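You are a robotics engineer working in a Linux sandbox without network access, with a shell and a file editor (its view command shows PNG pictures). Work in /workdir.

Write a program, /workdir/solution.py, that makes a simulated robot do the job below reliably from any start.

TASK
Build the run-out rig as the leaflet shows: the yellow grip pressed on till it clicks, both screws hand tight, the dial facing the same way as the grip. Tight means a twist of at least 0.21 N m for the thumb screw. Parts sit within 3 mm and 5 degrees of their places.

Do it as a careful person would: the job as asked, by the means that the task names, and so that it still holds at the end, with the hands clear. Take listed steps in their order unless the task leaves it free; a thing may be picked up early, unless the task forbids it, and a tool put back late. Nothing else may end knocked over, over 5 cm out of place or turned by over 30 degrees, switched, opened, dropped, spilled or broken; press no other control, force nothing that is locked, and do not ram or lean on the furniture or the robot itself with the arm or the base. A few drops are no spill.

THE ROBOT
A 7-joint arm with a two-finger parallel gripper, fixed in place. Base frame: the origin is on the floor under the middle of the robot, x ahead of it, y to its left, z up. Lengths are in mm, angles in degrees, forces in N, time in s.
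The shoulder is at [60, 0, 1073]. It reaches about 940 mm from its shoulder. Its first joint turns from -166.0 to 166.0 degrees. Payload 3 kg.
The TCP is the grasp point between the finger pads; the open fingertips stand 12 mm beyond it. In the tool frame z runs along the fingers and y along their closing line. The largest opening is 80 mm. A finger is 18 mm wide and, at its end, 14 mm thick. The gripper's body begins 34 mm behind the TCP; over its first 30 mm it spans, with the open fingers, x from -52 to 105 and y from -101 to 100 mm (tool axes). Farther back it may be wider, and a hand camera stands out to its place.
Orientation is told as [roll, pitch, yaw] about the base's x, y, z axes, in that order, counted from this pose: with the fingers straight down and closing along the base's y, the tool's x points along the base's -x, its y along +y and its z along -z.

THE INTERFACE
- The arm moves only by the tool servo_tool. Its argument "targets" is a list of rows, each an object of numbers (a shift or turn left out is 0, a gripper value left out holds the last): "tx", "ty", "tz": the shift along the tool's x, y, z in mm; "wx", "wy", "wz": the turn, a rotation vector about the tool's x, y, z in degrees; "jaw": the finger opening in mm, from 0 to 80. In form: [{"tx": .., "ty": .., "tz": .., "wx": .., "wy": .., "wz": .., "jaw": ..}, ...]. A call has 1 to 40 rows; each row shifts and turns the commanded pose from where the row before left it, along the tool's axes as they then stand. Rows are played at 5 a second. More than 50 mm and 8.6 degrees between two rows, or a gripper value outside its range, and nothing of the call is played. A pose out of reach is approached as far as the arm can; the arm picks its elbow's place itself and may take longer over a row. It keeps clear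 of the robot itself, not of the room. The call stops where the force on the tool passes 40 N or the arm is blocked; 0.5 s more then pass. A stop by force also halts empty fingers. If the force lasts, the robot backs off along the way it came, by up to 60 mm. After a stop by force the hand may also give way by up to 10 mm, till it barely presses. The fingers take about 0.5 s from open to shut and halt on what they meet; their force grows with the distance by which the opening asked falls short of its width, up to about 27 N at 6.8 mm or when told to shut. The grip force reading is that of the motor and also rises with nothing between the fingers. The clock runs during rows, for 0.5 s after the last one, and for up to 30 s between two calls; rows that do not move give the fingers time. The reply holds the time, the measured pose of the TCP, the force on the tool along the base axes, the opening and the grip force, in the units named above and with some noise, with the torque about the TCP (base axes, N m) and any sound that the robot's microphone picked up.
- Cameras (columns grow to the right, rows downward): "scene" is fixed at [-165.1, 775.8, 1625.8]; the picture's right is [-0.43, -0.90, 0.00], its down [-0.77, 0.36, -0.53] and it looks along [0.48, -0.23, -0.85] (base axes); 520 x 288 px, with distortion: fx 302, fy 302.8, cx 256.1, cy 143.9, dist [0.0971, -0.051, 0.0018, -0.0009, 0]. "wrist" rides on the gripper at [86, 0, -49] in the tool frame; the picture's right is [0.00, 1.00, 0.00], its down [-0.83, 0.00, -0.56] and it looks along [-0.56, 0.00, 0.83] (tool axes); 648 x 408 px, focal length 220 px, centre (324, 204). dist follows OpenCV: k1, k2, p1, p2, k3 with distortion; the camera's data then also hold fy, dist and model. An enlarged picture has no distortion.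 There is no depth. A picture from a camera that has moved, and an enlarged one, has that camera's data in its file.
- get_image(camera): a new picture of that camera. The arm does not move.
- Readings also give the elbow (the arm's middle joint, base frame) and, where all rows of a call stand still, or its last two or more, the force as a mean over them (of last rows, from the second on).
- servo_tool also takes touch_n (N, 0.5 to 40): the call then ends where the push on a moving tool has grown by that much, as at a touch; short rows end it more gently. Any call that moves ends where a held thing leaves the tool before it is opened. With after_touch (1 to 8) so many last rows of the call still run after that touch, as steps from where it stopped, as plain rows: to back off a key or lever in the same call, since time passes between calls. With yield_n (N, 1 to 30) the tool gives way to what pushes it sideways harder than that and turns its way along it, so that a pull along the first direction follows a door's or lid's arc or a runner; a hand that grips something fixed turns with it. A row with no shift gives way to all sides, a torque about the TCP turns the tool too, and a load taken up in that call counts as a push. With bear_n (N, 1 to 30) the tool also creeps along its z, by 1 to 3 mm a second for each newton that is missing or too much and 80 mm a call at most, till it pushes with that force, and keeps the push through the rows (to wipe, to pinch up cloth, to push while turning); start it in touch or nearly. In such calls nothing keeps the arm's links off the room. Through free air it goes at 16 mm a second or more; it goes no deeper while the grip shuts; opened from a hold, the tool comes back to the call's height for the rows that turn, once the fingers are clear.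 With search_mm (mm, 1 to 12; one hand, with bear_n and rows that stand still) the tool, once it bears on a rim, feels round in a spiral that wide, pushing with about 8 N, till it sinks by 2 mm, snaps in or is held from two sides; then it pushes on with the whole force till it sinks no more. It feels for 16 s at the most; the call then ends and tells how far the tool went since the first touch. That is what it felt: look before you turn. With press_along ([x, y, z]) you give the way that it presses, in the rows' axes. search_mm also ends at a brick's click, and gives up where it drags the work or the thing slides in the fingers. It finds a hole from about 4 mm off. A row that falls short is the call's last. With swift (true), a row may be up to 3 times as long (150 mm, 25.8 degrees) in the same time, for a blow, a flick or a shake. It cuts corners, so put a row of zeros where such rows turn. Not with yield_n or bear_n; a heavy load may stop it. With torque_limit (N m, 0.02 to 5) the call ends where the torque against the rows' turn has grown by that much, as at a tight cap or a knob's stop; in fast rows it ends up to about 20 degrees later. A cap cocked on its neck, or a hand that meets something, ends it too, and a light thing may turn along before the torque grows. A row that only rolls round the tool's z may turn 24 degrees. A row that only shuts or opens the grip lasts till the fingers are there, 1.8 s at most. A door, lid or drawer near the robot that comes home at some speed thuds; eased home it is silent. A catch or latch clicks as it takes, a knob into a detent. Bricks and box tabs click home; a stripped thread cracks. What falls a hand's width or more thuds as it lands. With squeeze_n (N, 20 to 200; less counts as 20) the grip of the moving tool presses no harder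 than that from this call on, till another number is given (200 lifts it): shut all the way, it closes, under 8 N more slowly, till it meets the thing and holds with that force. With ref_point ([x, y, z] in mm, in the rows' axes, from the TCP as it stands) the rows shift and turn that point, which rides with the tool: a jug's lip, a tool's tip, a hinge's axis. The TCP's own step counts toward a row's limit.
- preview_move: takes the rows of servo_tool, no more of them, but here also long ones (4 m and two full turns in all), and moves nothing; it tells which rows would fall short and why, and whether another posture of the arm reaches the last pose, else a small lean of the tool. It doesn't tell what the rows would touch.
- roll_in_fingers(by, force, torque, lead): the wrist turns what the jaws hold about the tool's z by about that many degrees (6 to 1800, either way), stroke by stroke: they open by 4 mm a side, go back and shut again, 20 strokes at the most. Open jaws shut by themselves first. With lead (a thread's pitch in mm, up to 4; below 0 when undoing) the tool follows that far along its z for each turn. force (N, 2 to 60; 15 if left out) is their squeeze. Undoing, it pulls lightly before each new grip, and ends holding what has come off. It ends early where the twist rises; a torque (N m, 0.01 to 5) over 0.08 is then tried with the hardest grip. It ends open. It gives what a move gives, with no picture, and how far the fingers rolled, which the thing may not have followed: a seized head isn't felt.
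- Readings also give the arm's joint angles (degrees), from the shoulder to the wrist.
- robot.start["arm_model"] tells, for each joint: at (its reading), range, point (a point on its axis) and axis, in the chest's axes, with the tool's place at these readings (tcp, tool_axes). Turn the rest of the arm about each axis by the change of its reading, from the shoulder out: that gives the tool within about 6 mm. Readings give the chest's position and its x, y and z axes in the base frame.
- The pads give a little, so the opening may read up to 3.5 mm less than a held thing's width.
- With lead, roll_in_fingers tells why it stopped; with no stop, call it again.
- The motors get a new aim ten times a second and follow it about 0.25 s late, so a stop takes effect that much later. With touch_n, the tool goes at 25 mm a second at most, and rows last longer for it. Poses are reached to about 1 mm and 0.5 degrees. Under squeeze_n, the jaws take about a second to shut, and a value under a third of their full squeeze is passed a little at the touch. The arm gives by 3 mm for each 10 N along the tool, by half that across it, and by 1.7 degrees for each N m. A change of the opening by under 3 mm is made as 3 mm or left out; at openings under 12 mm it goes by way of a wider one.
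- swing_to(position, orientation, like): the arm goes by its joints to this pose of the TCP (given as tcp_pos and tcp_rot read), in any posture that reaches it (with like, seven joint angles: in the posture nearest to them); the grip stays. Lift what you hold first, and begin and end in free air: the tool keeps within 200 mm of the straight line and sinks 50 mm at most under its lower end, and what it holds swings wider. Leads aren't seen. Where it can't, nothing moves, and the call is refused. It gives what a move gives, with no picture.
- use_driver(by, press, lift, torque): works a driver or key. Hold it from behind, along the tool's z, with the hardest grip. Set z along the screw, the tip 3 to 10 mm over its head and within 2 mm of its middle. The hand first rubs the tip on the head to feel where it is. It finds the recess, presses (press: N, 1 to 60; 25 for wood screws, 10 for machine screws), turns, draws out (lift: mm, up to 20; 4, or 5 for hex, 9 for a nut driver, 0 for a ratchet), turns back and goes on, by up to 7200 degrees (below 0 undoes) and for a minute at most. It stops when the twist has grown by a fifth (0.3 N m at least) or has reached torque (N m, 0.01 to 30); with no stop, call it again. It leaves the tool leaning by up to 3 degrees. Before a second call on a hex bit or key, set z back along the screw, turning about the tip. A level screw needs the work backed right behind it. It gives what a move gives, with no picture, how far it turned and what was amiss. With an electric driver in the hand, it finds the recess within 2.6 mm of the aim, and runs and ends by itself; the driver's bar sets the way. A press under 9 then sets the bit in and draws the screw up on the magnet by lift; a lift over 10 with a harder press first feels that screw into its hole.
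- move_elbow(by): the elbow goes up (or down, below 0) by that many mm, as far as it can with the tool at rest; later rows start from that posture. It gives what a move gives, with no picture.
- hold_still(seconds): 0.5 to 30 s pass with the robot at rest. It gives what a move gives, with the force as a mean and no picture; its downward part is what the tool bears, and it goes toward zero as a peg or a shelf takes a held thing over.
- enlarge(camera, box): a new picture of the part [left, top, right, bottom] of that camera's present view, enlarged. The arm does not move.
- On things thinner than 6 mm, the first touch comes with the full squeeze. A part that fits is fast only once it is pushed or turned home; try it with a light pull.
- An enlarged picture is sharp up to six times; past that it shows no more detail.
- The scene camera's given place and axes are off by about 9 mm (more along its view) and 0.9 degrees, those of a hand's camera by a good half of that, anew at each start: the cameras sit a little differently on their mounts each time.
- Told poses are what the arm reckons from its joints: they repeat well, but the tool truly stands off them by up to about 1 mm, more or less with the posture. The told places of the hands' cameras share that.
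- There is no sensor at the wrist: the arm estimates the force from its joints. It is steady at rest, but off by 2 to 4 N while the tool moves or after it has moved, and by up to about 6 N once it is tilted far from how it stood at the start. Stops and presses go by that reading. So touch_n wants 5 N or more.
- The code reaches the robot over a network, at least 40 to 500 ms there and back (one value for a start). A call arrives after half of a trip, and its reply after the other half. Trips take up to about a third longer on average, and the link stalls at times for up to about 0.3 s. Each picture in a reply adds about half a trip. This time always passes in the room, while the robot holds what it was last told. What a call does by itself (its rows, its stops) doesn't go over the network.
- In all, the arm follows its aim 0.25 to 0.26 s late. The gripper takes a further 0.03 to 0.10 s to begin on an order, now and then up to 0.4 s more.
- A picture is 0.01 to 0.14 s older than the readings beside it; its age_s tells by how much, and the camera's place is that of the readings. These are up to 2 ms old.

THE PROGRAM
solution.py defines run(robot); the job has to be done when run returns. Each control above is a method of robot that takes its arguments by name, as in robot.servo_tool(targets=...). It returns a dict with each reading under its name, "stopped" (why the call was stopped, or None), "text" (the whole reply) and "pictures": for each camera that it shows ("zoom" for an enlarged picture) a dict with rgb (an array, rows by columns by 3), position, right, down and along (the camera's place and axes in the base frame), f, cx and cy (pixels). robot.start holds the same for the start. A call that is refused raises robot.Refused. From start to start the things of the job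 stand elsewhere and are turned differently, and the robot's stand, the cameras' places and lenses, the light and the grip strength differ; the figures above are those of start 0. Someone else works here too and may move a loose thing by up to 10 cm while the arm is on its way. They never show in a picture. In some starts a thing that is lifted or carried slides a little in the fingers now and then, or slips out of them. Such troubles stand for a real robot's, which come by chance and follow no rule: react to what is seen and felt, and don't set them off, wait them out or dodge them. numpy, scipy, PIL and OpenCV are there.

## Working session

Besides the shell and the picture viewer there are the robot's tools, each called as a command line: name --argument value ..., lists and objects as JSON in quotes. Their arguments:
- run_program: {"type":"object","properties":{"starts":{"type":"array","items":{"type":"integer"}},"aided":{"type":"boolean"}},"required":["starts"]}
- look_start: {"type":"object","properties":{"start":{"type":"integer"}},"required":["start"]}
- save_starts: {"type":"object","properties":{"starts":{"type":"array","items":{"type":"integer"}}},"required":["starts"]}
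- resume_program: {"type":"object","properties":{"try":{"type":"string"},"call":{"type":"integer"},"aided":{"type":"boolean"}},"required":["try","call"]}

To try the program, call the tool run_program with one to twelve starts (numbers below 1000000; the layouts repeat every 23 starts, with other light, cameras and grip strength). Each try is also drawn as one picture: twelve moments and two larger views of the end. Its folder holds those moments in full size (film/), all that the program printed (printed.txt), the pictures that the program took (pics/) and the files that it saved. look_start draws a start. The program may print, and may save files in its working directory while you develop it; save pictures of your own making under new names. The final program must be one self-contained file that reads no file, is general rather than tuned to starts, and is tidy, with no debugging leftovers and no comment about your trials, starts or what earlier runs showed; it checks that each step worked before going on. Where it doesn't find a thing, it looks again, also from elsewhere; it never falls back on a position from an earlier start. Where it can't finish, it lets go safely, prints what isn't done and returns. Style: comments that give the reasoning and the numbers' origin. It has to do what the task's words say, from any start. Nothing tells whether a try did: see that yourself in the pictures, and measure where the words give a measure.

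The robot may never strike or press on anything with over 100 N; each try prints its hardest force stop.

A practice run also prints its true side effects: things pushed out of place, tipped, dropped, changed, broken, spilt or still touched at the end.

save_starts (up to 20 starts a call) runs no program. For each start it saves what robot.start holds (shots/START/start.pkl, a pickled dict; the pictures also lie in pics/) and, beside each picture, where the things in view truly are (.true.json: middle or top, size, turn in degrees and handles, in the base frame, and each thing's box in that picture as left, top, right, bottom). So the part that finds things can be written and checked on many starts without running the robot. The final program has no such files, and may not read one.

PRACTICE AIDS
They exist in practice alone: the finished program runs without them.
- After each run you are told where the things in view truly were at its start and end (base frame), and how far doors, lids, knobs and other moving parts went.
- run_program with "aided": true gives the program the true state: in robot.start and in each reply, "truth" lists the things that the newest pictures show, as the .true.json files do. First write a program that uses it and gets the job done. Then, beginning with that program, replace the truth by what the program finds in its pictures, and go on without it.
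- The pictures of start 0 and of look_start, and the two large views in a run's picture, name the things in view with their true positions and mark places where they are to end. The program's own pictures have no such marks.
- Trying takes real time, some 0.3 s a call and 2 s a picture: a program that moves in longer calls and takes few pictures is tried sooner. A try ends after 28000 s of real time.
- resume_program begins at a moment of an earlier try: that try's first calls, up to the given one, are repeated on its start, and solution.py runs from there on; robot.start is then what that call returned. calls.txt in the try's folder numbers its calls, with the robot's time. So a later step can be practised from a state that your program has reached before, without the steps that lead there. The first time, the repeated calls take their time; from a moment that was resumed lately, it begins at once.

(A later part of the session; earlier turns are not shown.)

View /workdir/runs/038_start106/film.png

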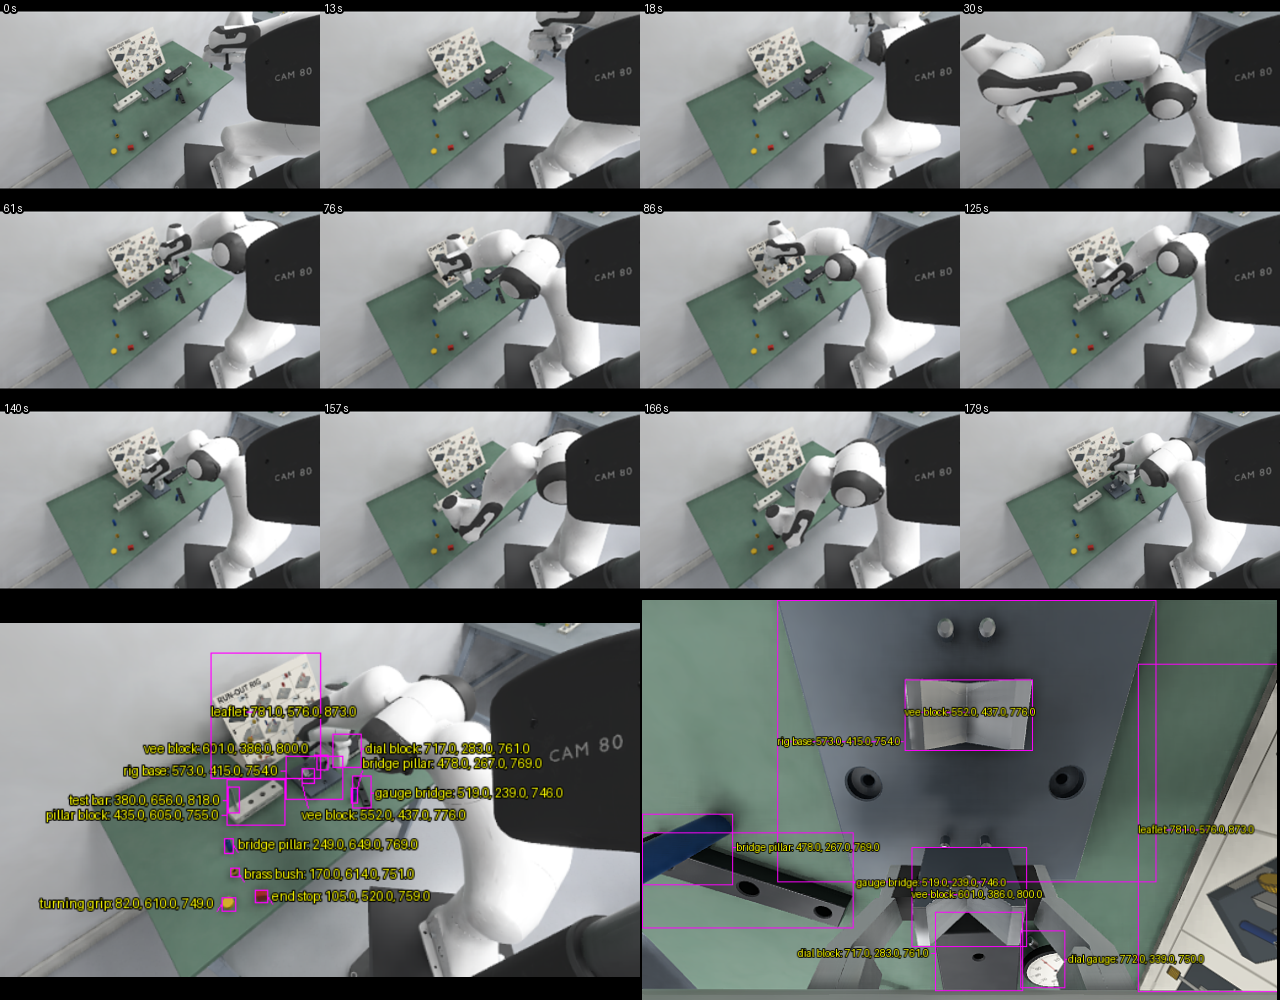

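```bash
cd /workdir; wc -l src/*; df -h /workdir /tmp | cat
```

```text
   105 src/a_geom.py
   157 src/b_shape.py
   189 src/c_parts.py
   210 src/d_view.py
   303 src/e_scene.py
   131 src/f_reach.py
   259 src/g_plan.py
   173 src/h_arm.py
   234 src/i_find.py
   565 src/j_job.py
  2326 total
Filesystem      Size  Used Avail Use% Mounted on
/dev/vda        252G  5.9G   76G   8% /
/dev/vda        252G  5.9G   76G   8% /
```

```bash
cd /workdir; cat src/d_view.py; sed -n 1,140p src/e_scene.py
```

```text
# ---------------------------------------------------------------- pictures and model fitting

# Ranges of the three tones (brightness, green, red against blue), counted from the table's.
COLOURS = {"table": ((-0.9, 0.5), (-0.07, 0.07), (-0.07, 0.07)),
           "slate": ((-0.8, 0.5), (-0.32, -0.14), (-0.2, -0.025)),
           "black": ((-2.0, -0.05), (-0.32, -0.14), (-0.025, 0.1)),
           "white": ((0.25, 2.0), (-0.32, -0.12), (0.03, 0.22)),
           "steel": ((-1.0, 2.0), (-0.32, -0.07), (-0.03, 0.14)),
           "red": ((-2.0, 1.0), (-1.5, -0.5), (0.5, 2.0)),
           "blue": ((-2.0, 1.0), (-0.6, 0.1), (-2.0, -0.35)),
           "yellow": ((-0.5, 1.0), (0.28, 1.0), (0.8, 2.2)),
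           "brass": ((-1.6, 0.4), (-0.1, 0.36), (0.35, 1.35))}


class View:
    """One picture with its camera; blockers are (shape, pose) pairs that may hide things in it."""

    def __init__(self, picture, mount_fix=np.eye(4), blockers=()):
        self.rgb = np.asarray(picture["rgb"], np.uint8)
        axes = np.stack([picture["right"], picture["down"], picture["along"]], 1)
        self.told = frame(*Rotation.from_matrix(axes).as_matrix().T, picture["position"])
        self.pose = self.told @ mount_fix
        self.f = float(picture["f"])
        self.centre = np.array([picture["cx"], picture["cy"]], float) - 0.5
        self.size = np.array(self.rgb.shape[1::-1])
        self.blockers = list(blockers)
        # Logarithms make contrast independent of the light; the two colour channels keep the
        # edges of steel that mirrors the table's brightness.
        r, g, b = cv2.split(np.log(cv2.GaussianBlur(self.rgb.astype(np.float32), (0, 0), 0.9) + 16))
        self.tones = cv2.merge([(r + g + b) / 3, 1.5 * (g - (r + b) / 2), r - b])
        self.maps = {}

    @property
    def eye(self):
        return self.pose[:3, 3]

    def project(self, points):
        p = carry(inv(self.pose), points)
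        return self.centre + self.f * p[..., :2] / np.maximum(p[..., 2:], 1.0)

    def inside(self, pixels, margin=2):
        return ((pixels >= margin) & (pixels < self.size - 1 - margin)).all(-1)

    def unhidden(self, points, blockers=()):
        seen = self.inside(self.project(points))
        for shape, T in [*self.blockers, *blockers]:
            back = inv(T)
            seen &= ~shape.hides(carry(back, points), carry(back, self.eye), 0.8)
        return seen

    def edges(self, shape, T, blockers=()):
        """The shape's visible edge points at pose T, their pixels and their normals in the picture."""
        points, tangents = shape.edges_from(carry(inv(T), self.eye))
        points, tangents = carry(T, points), tangents @ T[:3, :3].T
        pixels = self.project(points)
        along = self.project(points + 0.1 * tangents) - pixels
        scale = self.f / np.linalg.norm(points - self.eye, axis=1)
        keep = self.unhidden(points, blockers) & (np.linalg.norm(along, axis=1) > 0.025 * scale)
        return points[keep], pixels[keep], unit(along[keep]) @ [[0, 1], [-1, 0]]

    def sample(self, image, pixels, *layer):
        u, v = np.moveaxis(np.clip(pixels + 0.5, 0, self.size - 1).astype(int), -1, 0)
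        return image[(*layer, v, u)]

    def coloured(self, colour, table, blur=1):
        """The share of pixels round each one that have a colour, judged against the table's tones."""
        if (colour, blur) not in self.maps:
            low, high = np.transpose(COLOURS[colour]) + table
            self.maps[colour, blur] = cv2.blur(cv2.inRange(self.tones, low, high), (blur, blur))
        return self.maps[colour, blur]

    def directed(self, spread):
        """For eight directions, how clearly an edge of that normal passes within spread pixels."""
        if spread not in self.maps:
            du, dv = (cv2.Sobel(self.tones, cv2.CV_32F, i, 1 - i, scale=1 / 8) for i in (1, 0))
            uu, uv, vv = (cv2.transform(a, np.ones((1, 3))) for a in (du * du, du * dv, dv * dv))
            slope = np.sqrt(uu + vv) + 1e-6
            clear = np.clip((slope - 0.01) / 0.03, 0, 1)
            disc = cv2.getStructuringElement(cv2.MORPH_ELLIPSE, (2 * spread + 1,) * 2)
            layers = [((uu - vv) * np.cos(a) + 2 * uv * np.sin(a)) / slope ** 2 for a in np.arange(8) * np.pi / 4]
            self.maps[spread] = np.stack([cv2.dilate((255 * clear * np.clip(a, 0, 1) ** 2).astype(np.uint8), disc)
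                                          for a in layers])
        return self.maps[spread]

    def steps(self, pixels, normals, reach):
        """Offset along each normal of the likeliest edge within reach pixels, and the contrast across and along it."""
        k = np.arange(-int(reach) - 3, int(reach) + 4)
        lines = [(pixels + side * normals @ [[0, 1], [-1, 0]])[:, None] + k[:, None] * normals[:, None]
                 for side in (-1.5, 0, 1.5)]
        lines = [cv2.remap(self.tones, at.astype(np.float32), None, cv2.INTER_LINEAR, borderMode=cv2.BORDER_REPLICATE)
                 for at in lines]
        profile, drift = sum(lines) / 3, (lines[2] - lines[0]) / 3
        drift = np.linalg.norm(drift[:, 1:-3] + drift[:, 2:-2] + drift[:, 3:-1], axis=2) / 3
        slope = np.linalg.norm(profile[:, 2:] - profile[:, :-2], axis=2) / 2
        left, here, right, k = slope[:, :-2], slope[:, 1:-1], slope[:, 2:], k[2:-2]
        merit = np.where((here >= left) & (here > right), here / (here + 0.03), 0)
        best = (merit * np.exp(-(k / reach) ** 2)).argmax(1)
        i = np.arange(len(best)), best
        bend = np.minimum(left[i] - 2 * here[i] + right[i], -1e-6)
        return k[best] + np.clip((left[i] - right[i]) / (2 * bend), -1, 1), here[i] * (merit[i] > 0), drift[i]


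# Right fits have a proof of 0.45 (bare steel) to 0.85, wrong ones seldom more than 0.35.
SURE, FAIR = 0.47, 0.36


class Fit:
    """A fitted pose. Of the model's visible edges, support is the share that lies on some edge in
    the pictures, and proof the share that lies on one which also runs the same way."""

    def __init__(self, pose, hits, count, information):
        self.pose, self.count, self.information = pose, count, information
        self.support, self.proof = hits / (count + 20)
        self.evidence = hits[1] - 0.4 * count       # grows with each edge that shows, falls with each that doesn't


def fit(shape, T, views, doubt, reach=3.0, blockers=(), axes=np.eye(4), pivot=None, start=None):
    """Fits the shape's edges to the views, from up to reach mm off.

    doubt holds the standard deviations of T: three shifts along and three turns about the
    given axes, at the pivot (the shape's middle if none is given).
    """
    pivot = carry(T, shape.middle) if pivot is None else pivot
    local = frame(*axes[:3, :3].T, pivot)
    d = np.zeros(6) if start is None else to_six(inv(local) @ start @ inv(T) @ local)
    prior = np.diag(1 / np.square(np.asarray(doubt, float)))
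    now, information, hits, count = T, prior, np.zeros(2), 0
    for span in np.geomspace(reach, min(reach, 0.4), 8):
        moved = local @ from_six(d)
        now = moved @ inv(local) @ T
        rows, gaps, weights, widths, hits, count = [], [], [], [], np.zeros(2), 0
        for view in views:
            points, pixels, normals = view.edges(shape, now, blockers)
            if len(points) < 6:
                continue
            p = carry(inv(view.pose), points)
            scale = view.f / p[:, 2]                        # pixels per mm
            window = max(2.5, span * np.median(scale))
            offset, contrast, drift = view.steps(pixels, normals, window)
            push = np.c_[normals, -(normals * p[:, :2]).sum(1) / p[:, 2]]
            push = push @ view.pose[:3, :3].T @ local[:3, :3]
            lever = (points - moved[:3, 3]) @ local[:3, :3]
            rows.append(np.c_[push, np.radians(np.cross(lever, push))])
            gaps.append(offset / scale)
            # Neighbouring samples share their errors (bevels, highlights), so each one counts
            # as good to only 0.6 mm and a pixel.
            clear = np.clip((contrast - 0.006) / 0.012, 0, 1)
            weights.append(clear / (0.36 + 1 / scale ** 2))
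            widths.append(window / scale)
            aligned = np.clip((contrast - 2 * drift - 0.004) / 0.01, 0, 1)
            hits += np.array([clear, aligned]) @ (np.abs(offset) < np.maximum(1.5, 0.5 * scale))
            count += len(points)
        if not rows:
            break
        J, gap, weight, width = (np.concatenate(a) for a in (rows, gaps, weights, widths))
        step = np.zeros(6)
        for _ in range(4):
            w = weight / (1 + ((gap - J @ step) / (0.4 * width)) ** 2) ** 2
            information = J.T @ (J * w[:, None]) + prior
            step = np.linalg.solve(information, J.T @ (w * gap) - prior @ d)
        d = d + step
        now = local @ from_six(d) @ inv(local) @ T
    return Fit(now, hits, count, information)


def right_way_round(kind, T, views, blockers=()):
    """Whether a part's sockets are in the face in which T has them; None if no view shows either end."""
    face = np.mgrid[-14:14.1:0.7, -14:14.1:0.7, 0:1].reshape(3, -1).T
    face = face[kind.contains(face + 5 * Z, -2)]
    inner = np.linalg.norm(face[:, None] - kind.sockets, axis=2).min(1) < 5
    for view, (supposed, end) in itertools.product(views[::-1], [(True, T), (False, kind.turned_over(T))]):
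        seen = view.unhidden(carry(end, face), blockers)
        if unit(end[:3, 3] - view.eye) @ end[:3, 2] > 0.3 and seen.mean() > 0.8:
            tone, plane = view.sample(view.tones, view.project(carry(end, face)))[:, 0], face + Z
            shade = plane @ np.linalg.lstsq(plane[seen & ~inner], tone[seen & ~inner], rcond=None)[0] - tone
            # A socket is darker than the face round it by 0.35 or more; a blank face varies by 0.15.
            return supposed == bool(np.percentile(shade[seen & inner], 88) > 0.25)
    return None


def solve_mount(views, fits, shape):
    """The wrist camera's mounting error and the shape's pose, from its fits in single views.

    The thing stands flat on the table. The mount is off by about 3 mm across the view, 7 mm
    along it and 0.5 degrees.
    """
    roots = []
    for view, found in zip(views, fits):
        # What the arm's own reckoning adds: 0.25 mm among the close views, 1 mm for the far ones.
        far = np.linalg.norm(view.eye - found.pose[:3, 3]) > 400
        slack = np.diag(np.square([0.25] * 3 + [0.03] * 3)) * (16 if far else 1)
        roots.append(np.linalg.cholesky(np.linalg.inv(np.linalg.inv(found.information) + slack)).T)
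    first = fits[0].pose

    def unpack(x):
        at = first[:3, 3] + [x[6], x[7], 0]
        return from_six(x[:6]), shift(at[0], at[1], TABLE + x[8]) @ turn(Z, heading(first[:3, 0]) + x[9])

    def misfit(x):
        fix, T = unpack(x)
        out = [x[:3] / (3.5, 3.5, 7), x[3:6] / 0.5, [x[8] / 0.7]]
        for view, found, root in zip(views, fits, roots):
            seen = view.pose @ inv(view.told @ fix) @ T
            local = shift(*carry(found.pose, shape.middle))
            out.append(root @ to_six(inv(local) @ seen @ inv(found.pose) @ local))
        return np.concatenate(out)

    return unpack(least_squares(misfit, np.zeros(10), loss="soft_l1", f_scale=2.0).x)


# ---------------------------------------------------------------- the things on the table

def nearest_views(views, point):
    """The three views that have a point nearest to their middle."""
    return sorted(views, key=lambda v: np.abs((v.project(point) - v.centre) / v.size).max())[:3]


def ranked(found):
    return sorted(found, key=lambda pair: -pair[0])


class Thing:
    """One part or fixture.

    pose is None while its place is unknown; seat is its pose on the base once it is fitted, home
    where it stood before a nudge, last where it was last held, and decoys where it only seemed to be.
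    """

    def __init__(self, kind, pose=None):
        self.kind, self.pose, self.seat, self.home, self.last, self.decoys = kind, pose, None, None, None, []

    def lose(self):
        """Forgets a pose that has proved wrong."""
        self.decoys.append(self.middle)
        self.pose, self.last = None, self.middle if self.last is None else self.last

    @property
    def middle(self):
        return carry(self.pose, self.kind.middle)

    @property
    def askew(self):
        """Whether it leans on something, instead of standing upright or lying in one of its own ways."""
        ups = self.kind.twins(self.pose, 4)[:, 2, :3]
        return max((ups @ rest[2, :3]).max() for rest in [UP, *self.kind.rests]) < np.cos(np.radians(6))

    def distance(self, point):
        return np.linalg.norm(carry(self.pose, self.kind.bulk) - point, axis=1).min()


class Relief:
    """The height of the tallest thing over each square millimetre of the table."""

    LOW, SIZE = (-500, -700), (2000, 1800)

    def __init__(self, things):
        self.height = np.full(self.SIZE, TABLE, np.float32)
        self.grown = {0: self.height}
        for thing in things:
            for normals, offsets, corners in thing.kind.solids:
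                normals = normals @ thing.pose[:3, :3].T
                offsets = offsets + normals @ thing.pose[:3, 3] + 0.3     # half a cell, so that no rim is missed
                cells = self.cells(carry(thing.pose, corners))
                (i0, j0), (i1, j1) = np.min(cells, 1), np.max(cells, 1) + 1
                i, j = np.mgrid[i0:i1, j0:j1]
                rise = np.where(np.abs(normals[:, 2]) < 1e-6, 1e-6, normals[:, 2])
                z = (offsets - (np.dstack([j, i]) + self.LOW) @ normals[:, :2].T) / rise
                top, bottom = z[..., rise > 0].min(-1), z[..., rise < 0].max(-1)
                patch = self.height[i0:i1, j0:j1]
                patch[:] = np.maximum(patch, np.where(top > bottom, top - 0.3, TABLE))

    def cells(self, points):
        j, i = ((points[..., k] + (0.5 - self.LOW[k])).astype(np.int32) for k in (0, 1))
        return np.clip(i, 0, self.SIZE[0] - 1), np.clip(j, 0, self.SIZE[1] - 1)

    def under(self, points, within=0):
        """The greatest height within so many mm sideways of each point."""
        if within not in self.grown:
            form = cv2.MORPH_ELLIPSE if within < 10 else cv2.MORPH_RECT
            self.grown[within] = cv2.dilate(self.height, cv2.getStructuringElement(form, (2 * within + 1,) * 2))
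        return self.grown[within][self.cells(points)]

    def room(self, poses, skin, within):
        """For each pose, how high a body stays over all that is within so many mm of it sideways."""
        rooms = [np.zeros(0)]
        for k in range(0, len(poses), 200):
            points = carry_all(poses[k:k + 200], skin)
            rooms.append((points[..., 2] - self.under(points, within)).min(1))
        return np.concatenate(rooms)


class Scene:
    """What is known of the table and the things on it."""

    def __init__(self):
        # Large things come first: they hide and carry the small ones.
        self.things = [Thing(kind) for kind in (*FIXTURES, BRIDGE, DIAL, STOP, GRIP, BUSH, PILLAR, PILLAR,
                                                BAR, VEE, VEE, SCREW, SCREW)]
        self.base, self.tones, self.outline = self.all(BASE)[0], None, None
        self.height_doubt = 6.0     # of things on the table, till the camera is calibrated

    def all(self, kind):
        return [t for t in self.things if t.kind is kind]

    def known(self, *left_out):
        return [t for t in self.things if t.pose is not None and t not in left_out]

    def blockers(self, *left_out):
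        return [(t.kind, t.pose) for t in self.known(*left_out)]

    def loose(self, *left_out):
        """The known things that can be gripped and aren't yet part of the rig."""
        return [t for t in self.known(*left_out) if t.seat is None and t.kind.holds]

    def riders(self, thing):
        """The loose things that stand on or in this one."""
        relief = Relief([thing])
        return [t for t in self.loose(thing)
                if relief.under(t.middle, 3) > TABLE + 1 and t.middle[2] > thing.middle[2] + 8]

    @contextmanager
    def supposing(self, poses):
        """Lets things stand at other poses for a while, or (with None) be gone."""
        real = {thing: thing.pose for thing in poses}
        try:
            for thing in poses:
                thing.pose = poses[thing]
            yield
        finally:
            for thing in poses:
                thing.pose = real[thing]

    def learn_table(self, views):
        """The table's tones, which follow the light and the camera's cast, and its outline."""
        tones = np.vstack([view.tones[::4, ::4].reshape(-1, 3) for view in views])
        self.tones = np.median(tones[np.abs(tones[:, 1] - np.percentile(tones[:, 1], 85)) < 0.06], 0)
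        cells = np.dstack([*np.mgrid[-500:1300:5, -700:1300:5], np.full((360, 400), TABLE)])
        green = seen = 0
        for view in views:
            pixels = view.project(cells)
            inside = view.inside(pixels)
            green, seen = green + inside * view.sample(view.coloured("table", self.tones), pixels) / 255, seen + inside
        solid = cv2.morphologyEx((green > 0.7 * seen).astype(np.uint8), cv2.MORPH_OPEN, np.ones((5, 5)))
        self.outline = cv2.convexHull(cells[solid > 0, :2].astype(np.float32))[:, 0]

    def inset(self, points):
        """How far points lie inside the table's outline."""
        inward = unit((np.roll(self.outline, -1, 0) - self.outline) @ [[0, 1], [-1, 0]])
```

```bash
cd /workdir; cat src/h_arm.py; cat src/i_find.py
```

```text
# ---------------------------------------------------------------- moving and looking

class Setback(Exception):
    """A step went wrong in a way that a fresh look and another attempt may mend."""


class Load:
    """A thing in the fingers: its pose in the tool frame and the opening that it was gripped at."""

    def __init__(self, thing, pose, width):
        self.thing, self.kind, self.pose, self.width = thing, thing.kind, pose, width


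class Arm:
    """The robot's controls in terms of poses."""

    def __init__(self, robot):
        self.robot, self.linkage = robot, Linkage(robot.start)
        self.mount_fix, self.load = np.eye(4), None
        self.read(robot.start)

    def read(self, reply, aims=()):
        """Takes in a reply; gives the reason if the call was stopped.

        Rows count from the commanded pose, which the tool lags behind. It is the one of aims
        that is nearest to the tool, unless the tool has left them all.
        """
        self.reply, self.width = reply, reply["width"]
        self.joints, self.force = np.array(reply["joint angles"], float), np.array(reply["force"], float)
        self.pose = shift(*reply["tcp_pos"])
        self.pose[:3, :3] = Rotation.from_euler("xyz", reply["tcp_rot"], degrees=True).as_matrix() @ TOOL_DOWN[:3, :3]
        self.aim = min(aims, key=lambda T: np.linalg.norm((T - self.pose)[:3, 3]), default=self.pose)
        if not near(self.aim, self.pose, 5 + 0.7 * np.linalg.norm(self.force), 2.5):
            self.aim = self.pose
        if self.load:
            thing = self.load.thing
            thing.last = carry(self.pose @ self.load.pose, thing.kind.middle)
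            if self.width < 2:
                self.load = None
                raise Setback(f"the {thing.kind.name} has slipped out of the fingers")
        return reply["stopped"]

    def move(self, *poses, step=45.0, rest=0, **options):
        """Goes straight from pose to pose at step mm a row; gives the reason if it was stopped."""
        path = [self.aim]
        for pose in poses:
            first, d = path[-1], to_six(inv(path[-1]) @ pose)
            n = int(max(np.linalg.norm(d[:3]) / step, np.linalg.norm(d[3:]) / min(8, 1 + step / 3))) + 1
            path += [between(first, pose, (k + 1) / n) for k in range(n)]
        path += [path[-1]] * rest
        for k in range(0, len(path) - 1, 40):
            legs = list(zip(path[k:k + 40], path[k + 1:k + 41]))
            rows = [dict(zip(("tx", "ty", "tz", "wx", "wy", "wz"), to_six(inv(a) @ b).tolist())) for a, b in legs]
            reply = self.robot.servo_tool(targets=rows, **options)
            if reply["stopped"]:
                return self.read(reply, [between(a, b, s) for a, b in legs for s in np.linspace(0, 1, 16)])
            self.read(reply, [legs[-1][1]])
        return None

    def home_in(self, goal, way, marks, tip=(0, 0, 0)):
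        """Nears the goal along a direction, halting at each of the marks (mm short of it).

        The joints stick, so the tool lags by up to 2 mm. That changes little along a straight
        line, and is steered out at a tip in the tool frame. Gives the pose to aim for from here on.
        """
        aim, pushes = goal, []
        for mark in marks:
            stopped = self.move(shift(*-mark * way) @ aim, step=8, touch_n=10)
            pushes.append(-self.force @ way)
            if stopped or pushes[-1] > pushes[0] + 9:
                raise Setback("the hand has met something")
            aim = shift(*0.6 * (carry(goal, tip) - mark * way - carry(self.pose, tip))) @ aim
        return aim

    def rise(self, height, step=12):
        return self.move(shift(z=height) @ self.aim, step=step)

    def jaws(self, width):
        self.read(self.robot.servo_tool(targets=[{"jaw": float(np.clip(width, 0, 80))}]), [self.aim])

    def polar(self, T, q7):
        """A pose as reach, bearing, height, lean (two numbers) and spin, unwound as the last joint is."""
        out = T[:3, 3] - self.linkage.shoulder
        local = turn(Z, -heading(out)) @ T
        lean = swing_onto(-Z, local[:3, 2])
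        spin = heading((inv(lean @ TOOL_DOWN) @ local)[:3, 0])
        return np.r_[np.hypot(*out[:2]), heading(out), T[2, 3], rotvec(lean)[:2], q7 + (spin - q7 + 180) % 360 - 180]

    def unpolar(self, p):
        return (shift(*self.linkage.shoulder[:2]) @ turn(Z, p[1]) @ shift(p[0], 0, p[2]) @ turn((p[3], p[4], 0), 1.0)
                @ TOOL_DOWN @ turn(Z, p[5]))

    def route(self, goal, q7, relief):
        """A way to the goal: straight up, round the shoulder high enough over everything, straight down."""
        first, last = self.polar(self.aim, self.joints[6]), self.polar(goal, q7)
        span = np.abs(last - first) * (1, np.radians(max(first[0], last[0])), 1, 5.5, 5.5, 5.5)
        s = np.linspace(0, 1, int(np.linalg.norm(span) / 40) + 3)[:, None]
        skin = [HAND_SKIN, *(carry(T, FINGER_SKIN) for T in finger_poses(np.eye(4), self.width))]
        skin = np.vstack(skin + ([carry(self.load.pose, self.load.kind.skin(6))] if self.load else []))
        routes, ends = [], np.zeros(2)
        if self.load:       # it is kept as low as the way allows, so that it can't fall far
            low = min(first[2], last[2])
            ends, first[2], last[2] = np.array([first[2], last[2]]) - low, low, low
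        for inward in (0, 70, 140, 220, 300):
            track = first + s * (last - first)
            track[:, 0] -= np.minimum(inward * np.sin(np.pi * s[:, 0]) ** 0.7, np.maximum(track[:, 0] - 330, 0))
            poses = np.array([self.unpolar(p) for p in track])
            # The rows cut corners and a load may hang askew, hence 25 mm all round.
            need = np.maximum(25 - relief.room(poses, skin, 25), 0)
            need = np.maximum(need, 30 - self.linkage.arm_room(relief, self.linkage.inverse(poses)[0]))
            need[[0, -1]] = np.maximum(need[[0, -1]], ends)
            need = np.max([need, np.r_[need[1:], 0], np.r_[0, need[:-1]]], 0)
            need[[0, -1]] = np.minimum(need[[0, -1]], ends + 150)
            poses[:, 2, 3] += np.minimum(np.maximum.accumulate(need), np.maximum.accumulate(need[::-1])[::-1])
            beyond = np.isinf(self.linkage.inverse(poses)[1]).sum()
            routes.append((300 * beyond + need.max() + 0.5 * inward, poses))
            if not beyond and need.max() < ends.max() + 60:
                break
        return min(routes, key=lambda r: r[0])[1]

    def travel(self, goal, relief, slack=8):
        """Goes through free air to within slack mm of a pose, in the posture that was planned for it."""
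        (q,), _ = self.linkage.inverse(goal[None])
        for attempt in range(2):
            # A load goes at a careful 125 mm/s, for what is lost on the way flies on as fast as the hand.
            stopped = self.move(*self.route(goal, q[6], relief), goal, step=25 if self.load else 45)
            if not stopped:
                break
            if self.load or attempt:
                raise Setback(f"stopped on the way ({stopped})")
        # The arm picks its elbow's place itself and may wind up till it falls short. A swing by
        # the joints undoes that, but needs headroom.
        headroom = np.clip(TABLE + 330 - goal[2, 3], 0, 130)
        if not near(goal, self.pose, 8, 3) or np.abs(self.joints - q).max() > (80 if headroom else 30):
            if headroom:
                self.rise(headroom, step=30)
            self.swing(shift(z=headroom) @ goal)
            if headroom:
                self.move(goal, step=30, touch_n=15)
        if not near(self.aim, self.pose, 2, 0.5):       # stops leave the commanded pose a little uncertain
            self.aim = self.pose
        if not near(goal, self.pose, slack, slack / 2):
            raise Setback("the arm falls short of its goal")

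    def swing(self, goal):
        """Goes by the joints to a pose, if the robot finds a way."""
        angles = Rotation.from_matrix((goal @ TOOL_DOWN)[:3, :3]).as_euler("xyz", degrees=True)
        like = self.linkage.inverse(goal[None])[0][0]
        with suppress(self.robot.Refused):
            reply = self.robot.swing_to(position=goal[:3, 3].tolist(), orientation=angles.tolist(), like=like.tolist())
            self.read(reply, [goal])

    def picture(self, box):
        """An enlarged picture of a part of the wrist camera's view."""
        picture = self.robot.enlarge(camera="wrist", box=[int(round(b)) for b in box])["pictures"]["zoom"]
        fingers = [(FINGER, T) for T in finger_poses(self.pose, self.width)]
        view = View(picture, self.mount_fix, [(PALM, self.pose), *fingers])
        # The camera's told place strays from the told tool's with the posture; its mount does not.
        view.told[:3, 3] = self.pose[:3, 3] + view.told[:3, :3] @ -inv(CAMERA)[:3, 3]
        view.pose = view.told @ self.mount_fix
        return view

    def close_up(self, points, margin=12.0):
        """The most enlarged picture that holds these points, with a margin in mm."""
        p = carry(inv(self.pose @ CAMERA @ self.mount_fix), points)
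        depth = np.maximum(p[:, 2:], 30)
        low, high = (((p[:, :2] + side * margin) / depth * 220 + FRAME / 2) for side in (-1, 1))
        low, high = np.clip(low.min(0), 0, FRAME), np.clip(high.max(0), 0, FRAME)
        half = FRAME / 2 * np.clip(((high - low) / FRAME).max(), 1 / 5, 1)
        middle = np.clip((low + high) / 2, half, FRAME - half)
        return self.picture([*(middle - half), *(middle + half)])


# ---------------------------------------------------------------- keeping track of the things

class Lookout:
    """Finds the things with the wrist camera and keeps the scene up to date."""

    def __init__(self, arm, scene):
        self.arm, self.scene = arm, scene
        self.views, self.origins = [], []       # the first survey, and the things as they lay in it
        self.rig = None                         # the base's last known pose

    def relief(self, *left_out):
        return Relief(self.scene.known(*left_out))

    def sweep(self, bearings, pitch, reach):
        """Pictures of the table from 430 mm above it, where the hand passes over all that stands on it."""
        camera = self.arm.robot.start["pictures"]["scene"]
        work = camera["position"] + camera["along"] * (TABLE - camera["position"][2]) / camera["along"][2]
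        shoulder, views = self.arm.linkage.shoulder, []
        for bearing in heading(work - shoulder) + np.array(bearings):
            eye = shift(*shoulder[:2]) @ turn(Z, bearing) @ shift(reach, 0, TABLE + 430)
            self.arm.travel(eye @ turn(Y, pitch) @ TOOL_DOWN @ shift(*-CAMERA[:3, 3]), self.relief(), 200)
            views.append(self.arm.picture([110, 0, 538, 270]))      # the part that the fingers leave free
        return views

    def survey(self, wide=False):
        """Pictures of the work area, which is where the fixed camera looks."""
        if wide:
            return self.sweep((70, 25, -25, -70), 18, 340) + self.sweep((-70, -35, -10, 10, 35, 70), 4, 640)
        return self.sweep((38, 0, -38), 16, 380) + self.sweep((-42, -21, 0, 21, 42), 8, 610)

    def vantage(self, points, distance, earlier=(), left_out=()):
        """Goes to a pose from which the points are seen well, and otherwise than in earlier views."""
        middle, relief = points.mean(0), self.relief()
        cameras = np.array([shift(*middle) @ turn(Z, yaw) @ turn(Y, pitch) @ TOOL_DOWN @ CAMERA @ shift(z=-k * distance)
                            for yaw in range(0, 360, 15) for pitch in (-20, 0, 20) for k in (1, 1.3, 1.7, 2.3)])
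        poses, eyes = cameras @ inv(CAMERA), cameras[:, :3, 3]
        q, strain = self.arm.linkage.inverse(poses)
        room = np.min([relief.room(poses, HAND_SKIN, 25), self.arm.linkage.arm_room(relief, q),
                       finger_room(relief, poses, self.arm.width, 25)], 0)
        sights = points[::1 + len(points) // 12] - eyes[:, None, None]
        rays = eyes[:, None, None] + np.linspace(0, 0.8, 30)[:, None, None] * sights
        hidden = (rays[..., 2] < self.relief(*left_out).under(rays)).any(1).mean(1)
        cost = (np.where(room > 20, 0.5 * strain, np.inf) + 6 * hidden + 6 * (1 + poses[:, 2, 2])
                + 2 * np.linalg.norm(eyes - middle, axis=1) / distance + np.abs(q[:, 6] - self.arm.joints[6]) / 150)
        for view in earlier:
            cost += 6 * np.clip(unit(eyes - middle) @ unit(view.eye - middle) - 0.7, 0, 1) / 0.3
        if np.isinf(cost.min()):
            raise Setback("no place to look from")
        self.arm.travel(poses[cost.argmin()], relief, 40)

    def calibrate(self):
        """Finds how the wrist camera sits on its mount, from pictures of the base plate from all round."""
        base, tried, views, fits = self.scene.base, [], [], []
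        while len(views) < 5 and len(tried) < 8:
            self.vantage(carry(base.pose, BASE.bulk), 210, tried, [base])
            view = self.arm.close_up(carry(base.pose, BASE.corners), 25)
            tried.append(view)
            # Till then the plate may seem higher or lower than it is by more than one fit bridges.
            starts = [self.scene.narrow(base, shift(z=dz) @ base.pose, [view], 10) for dz in (0, -7, 7, -14, 14)]
            best = max((fit(BASE, T @ turn(Z, a), [view], [5, 5, 8, 0.6, 0.6, 2], 4)
                        for T in starts for a in range(0, 360, 90)), key=lambda f: f.support)
            if best.support > 0.65:
                views, fits = [*views, view], [*fits, best]
        if len(views) < 3:
            raise Setback("the base plate is not seen clearly")
        self.adjust(views, fits)

    def adjust(self, views, fits):
        """Solves for the camera's mount and the base's pose.

        Close-ups alone can't tell the camera's roll from the plate's heading. The survey can,
        for it shows the plate far from the middle of the view.
        """
        base, every = self.scene.base, views + self.views
        for reach in (6, 2, 0):
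            self.arm.mount_fix, base.pose = solve_mount(views, fits, BASE)
            for view in every:
                view.pose = view.told @ self.arm.mount_fix
            if reach:
                found = [(view, fit(BASE, base.pose, [view], [3, 3, 3, 0.6, 0.6, 1], reach)) for view in every]
                views, fits = zip(*[(view, f) for view, f in found if view is views[0] or f.support > 0.65])
        self.scene.height_doubt = 0.5

    def novel(self, thing, found):
        """Marks down the poses of a lost part that have misled before, and those whose edges showed
        before it was picked up: these are other things'."""
        def doubt(T):
            middle = carry(T, thing.kind.middle)
            misled = 0.12 * sum(np.linalg.norm(middle - decoy) < 20 for decoy in thing.decoys)
            if thing.last is None or any(t.kind is thing.kind and t.distance(middle) < 15 for t in self.origins):
                return misled
            earlier = fit(thing.kind, T, self.views, [1, 1, 0.3, 0.1, 0.1, 0.5], 1, self.scene.blockers(thing))
            return misled + max(0, earlier.proof - 0.2)

        return ranked((merit - doubt(f.pose), f) for merit, f in found)

    def in_block(self, thing, views):
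        """For the bar, how well it fits in its place in the white block, with a bonus since that is likely."""
        (block,) = self.scene.all(WHITE_BLOCK)
        if thing.kind is not BAR or block.pose is None:
            return []
        merit, found = self.scene.rate(thing, [block.pose @ BAR_IN_BLOCK], views)[0]
        return self.novel(thing, [(merit + 0.2, found)])

    def place(self, thing, views):
        """Searches the views for the thing and notes its pose if it is there; gives the merit of that, or 0."""
        found = self.in_block(thing, views)
        for thorough in (False, True):
            if not found or found[0][0] < 1.1:
                found = ranked(found + self.novel(thing, self.scene.search(thing, views, thorough)))
        if not found or found[0][0] < 0.85 or found[0][1].support < 0.45:
            if thing.kind is not LEAFLET:       # even a rough place of the leaflet keeps the arm off it
                thing.pose = None
            return 0
        thing.pose = found[0][1].pose
        return found[0][0]

    def hunt(self, thing, reach):
        """Looks closely from three sides at where a part was last held: it may have fallen onto others."""
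        scene, views, spot = self.scene, [], np.r_[thing.last[:2], TABLE + 30]
        area = spot + np.mgrid[-1:2, -1:2, 0:2].reshape(3, -1).T * (reach, reach, 30)
        for _ in range(3):
            self.vantage(area, 130 + 2 * reach, views, scene.things)
            views.append(self.arm.close_up(area, thing.kind.radius))
        found = ranked(self.in_block(thing, views) + self.novel(thing, scene.search(thing, views, True)))
        if not found or found[0][0] < 1.1 or found[0][1].proof < 0.65:
            found = ranked(found + self.novel(thing, scene.tumbled(thing, views, spot, reach)))
        merit, best = found[0]
        if merit > 0.85 and best.proof > (FAIR if thing.pose is None else SURE):
            thing.pose = best.pose

    def take_stock(self):
        """Finds the table and the large things, calibrates the camera on the base, then finds the parts."""
        scene = self.scene
        (block,), (bar,) = scene.all(WHITE_BLOCK), scene.all(BAR)
        for wide in (False, True):
            self.views = self.views * wide + self.survey(wide)
            scene.learn_table(self.views)
            if all([self.place(thing, self.views) for thing in scene.things if thing.kind in FIXTURES]):
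                break
        if scene.base.pose is None:
            raise Setback("the base plate is not found")
        # The bar, upright in its block, is the one part tall enough to be in the hand's way.
        with scene.supposing({} if block.pose is None else {bar: block.pose @ BAR_IN_BLOCK}):
            self.calibrate()
        scene.learn_table(self.views)
        for thing in scene.things:
            if thing is not scene.base:
                self.place(thing, self.views)
        self.origins = [Thing(thing.kind, thing.pose) for thing in scene.known()]

    def refresh(self, wide):
        """Looks over the table anew: keeps what still lies where it was, and searches for the rest."""
        scene, base = self.scene, self.scene.base
        views = self.survey() + (self.survey(True) if wide else [])
        seated, doubtful = [t for t in scene.things if t.seat is not None], []
        self.rig = self.rig if base.pose is None else base.pose
        for thing in scene.known(*seated, *scene.all(LEAFLET)):
            merit, found = scene.follow(thing, thing.pose, views)
            if merit < 0.95 or not near(found.pose, thing.pose, 3, 4):
                for lost in [thing] + seated * (thing is base):
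                    lost.pose = None
        for thing in scene.things:
            if thing.pose is None and thing.seat is None:
                merit = self.place(thing, views)
                if thing.last is not None and (merit < 1.15 or np.hypot(*(thing.middle - thing.last)[:2]) > 100):
                    doubtful.append(thing)
            if thing is base and base.pose is not None and seated:
                # The parts on it hide the pins that tell its sides apart, but it won't have been turned far.
                sides = [base.pose @ turn(Z, a) for a in range(0, 360, 90)]
                base.pose = max(sides, key=lambda T: T[:3, 0] @ self.rig[:3, 0])
                for part in seated:
                    part.pose = base.pose @ part.seat
        for thing in doubtful:
            self.hunt(thing, 100 if wide else 60)

    def choose_end(self, thing, found, views):
        """Of a fit and the same turned end for end, the right one; also gives whether the choice is clear."""
        kind = thing.kind
        if kind not in (STOP, GRIP, PILLAR, BAR, VEE):      # the two ends of these look much alike
            return found, True
        (_, other), = self.scene.rate(thing, [kind.turned_over(found.pose)], views)
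        former, reverse = sorted([found, other], key=lambda f: -f.pose[:3, 2] @ thing.pose[:3, 2])
        if kind.sockets:
            right = right_way_round(kind, former.pose, views, self.scene.blockers(thing))
            return reverse if right is False else former, right is not None
        lead = former.evidence - reverse.evidence
        return reverse if lead < -5 else former, abs(lead) > 5

    def confirm(self, thing):
        """Refits a thing and its neighbours in a close-up; looks from elsewhere too till no doubt is left."""
        scene, kind, first, views = self.scene, thing.kind, thing.pose, []
        for attempt in range(4):
            if attempt:
                self.vantage(carry(thing.pose, kind.bulk), 170, views, [thing])
            view = self.arm.close_up(carry_all(np.array([first, thing.pose]), kind.corners).reshape(-1, 3), 40)
            views = [*views[-1:], view]
            # It may have been moved, or lie in another way than it seemed to from afar.
            unmoved = scene.rate(thing, [first], views) if attempt else []
            merit, found = ranked([scene.follow(thing, thing.pose, views)] + unmoved)[0]
            rivals = [(m, f) for m, f in scene.search(thing, views, True)
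                      if thing.distance(carry(f.pose, kind.middle)) < 20 or (m > 1 and found.proof < SURE)]
            merit, found = ranked([(merit, found)] + rivals)[0]
            if attempt and found.proof < 0.6:
                leaning = [(m - 0.08, f) for m, f in scene.lean(thing, [found.pose], views)]
                merit, found = ranked([(merit, found)] + leaning)[0]
            found, clear = self.choose_end(thing, found, views)
            pose = max(kind.twins(found.pose, 1), key=lambda T: (T * first)[:3, :3].sum())
            settled = (near(pose @ shift(*kind.middle), thing.pose @ shift(*kind.middle), 8, 15)
                       and found.proof > (FAIR if attempt else SURE) and (clear or attempt > 1))
            thing.pose = pose
            if settled or merit < 0.6:
                break
        if not settled:
            thing.pose = first
            thing.lose()
            raise Setback(f"the {kind.name} is no longer where it was")
        for other in scene.known(thing, scene.base):
            if other.seat is None:
                (merit, found), = scene.rate(other, [other.pose], [view])
                if found.proof > SURE and found.count > 60:
                    other.pose = found.pose

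    def measure(self, kind, starts, doubt, blockers, **options):
        """Fits a thing in a close-up, from the expected pose and from any further starts.

        Gives the best fit, the share of the thing's bulk that has its colour, and the view.
        """
        view = self.arm.close_up(carry_all(np.array(starts), kind.corners).reshape(-1, 3))
        fits = [fit(kind, starts[0], [view], doubt, 3, blockers, start=T, **options) for T in starts]
        best = max(fits, key=lambda f: f.proof + 0.03 * (f is fits[0]))
        return best, self.scene.scores(kind, best.pose, np.zeros((1, 3)), [view], 2.5, blockers)[1, 0], view
```

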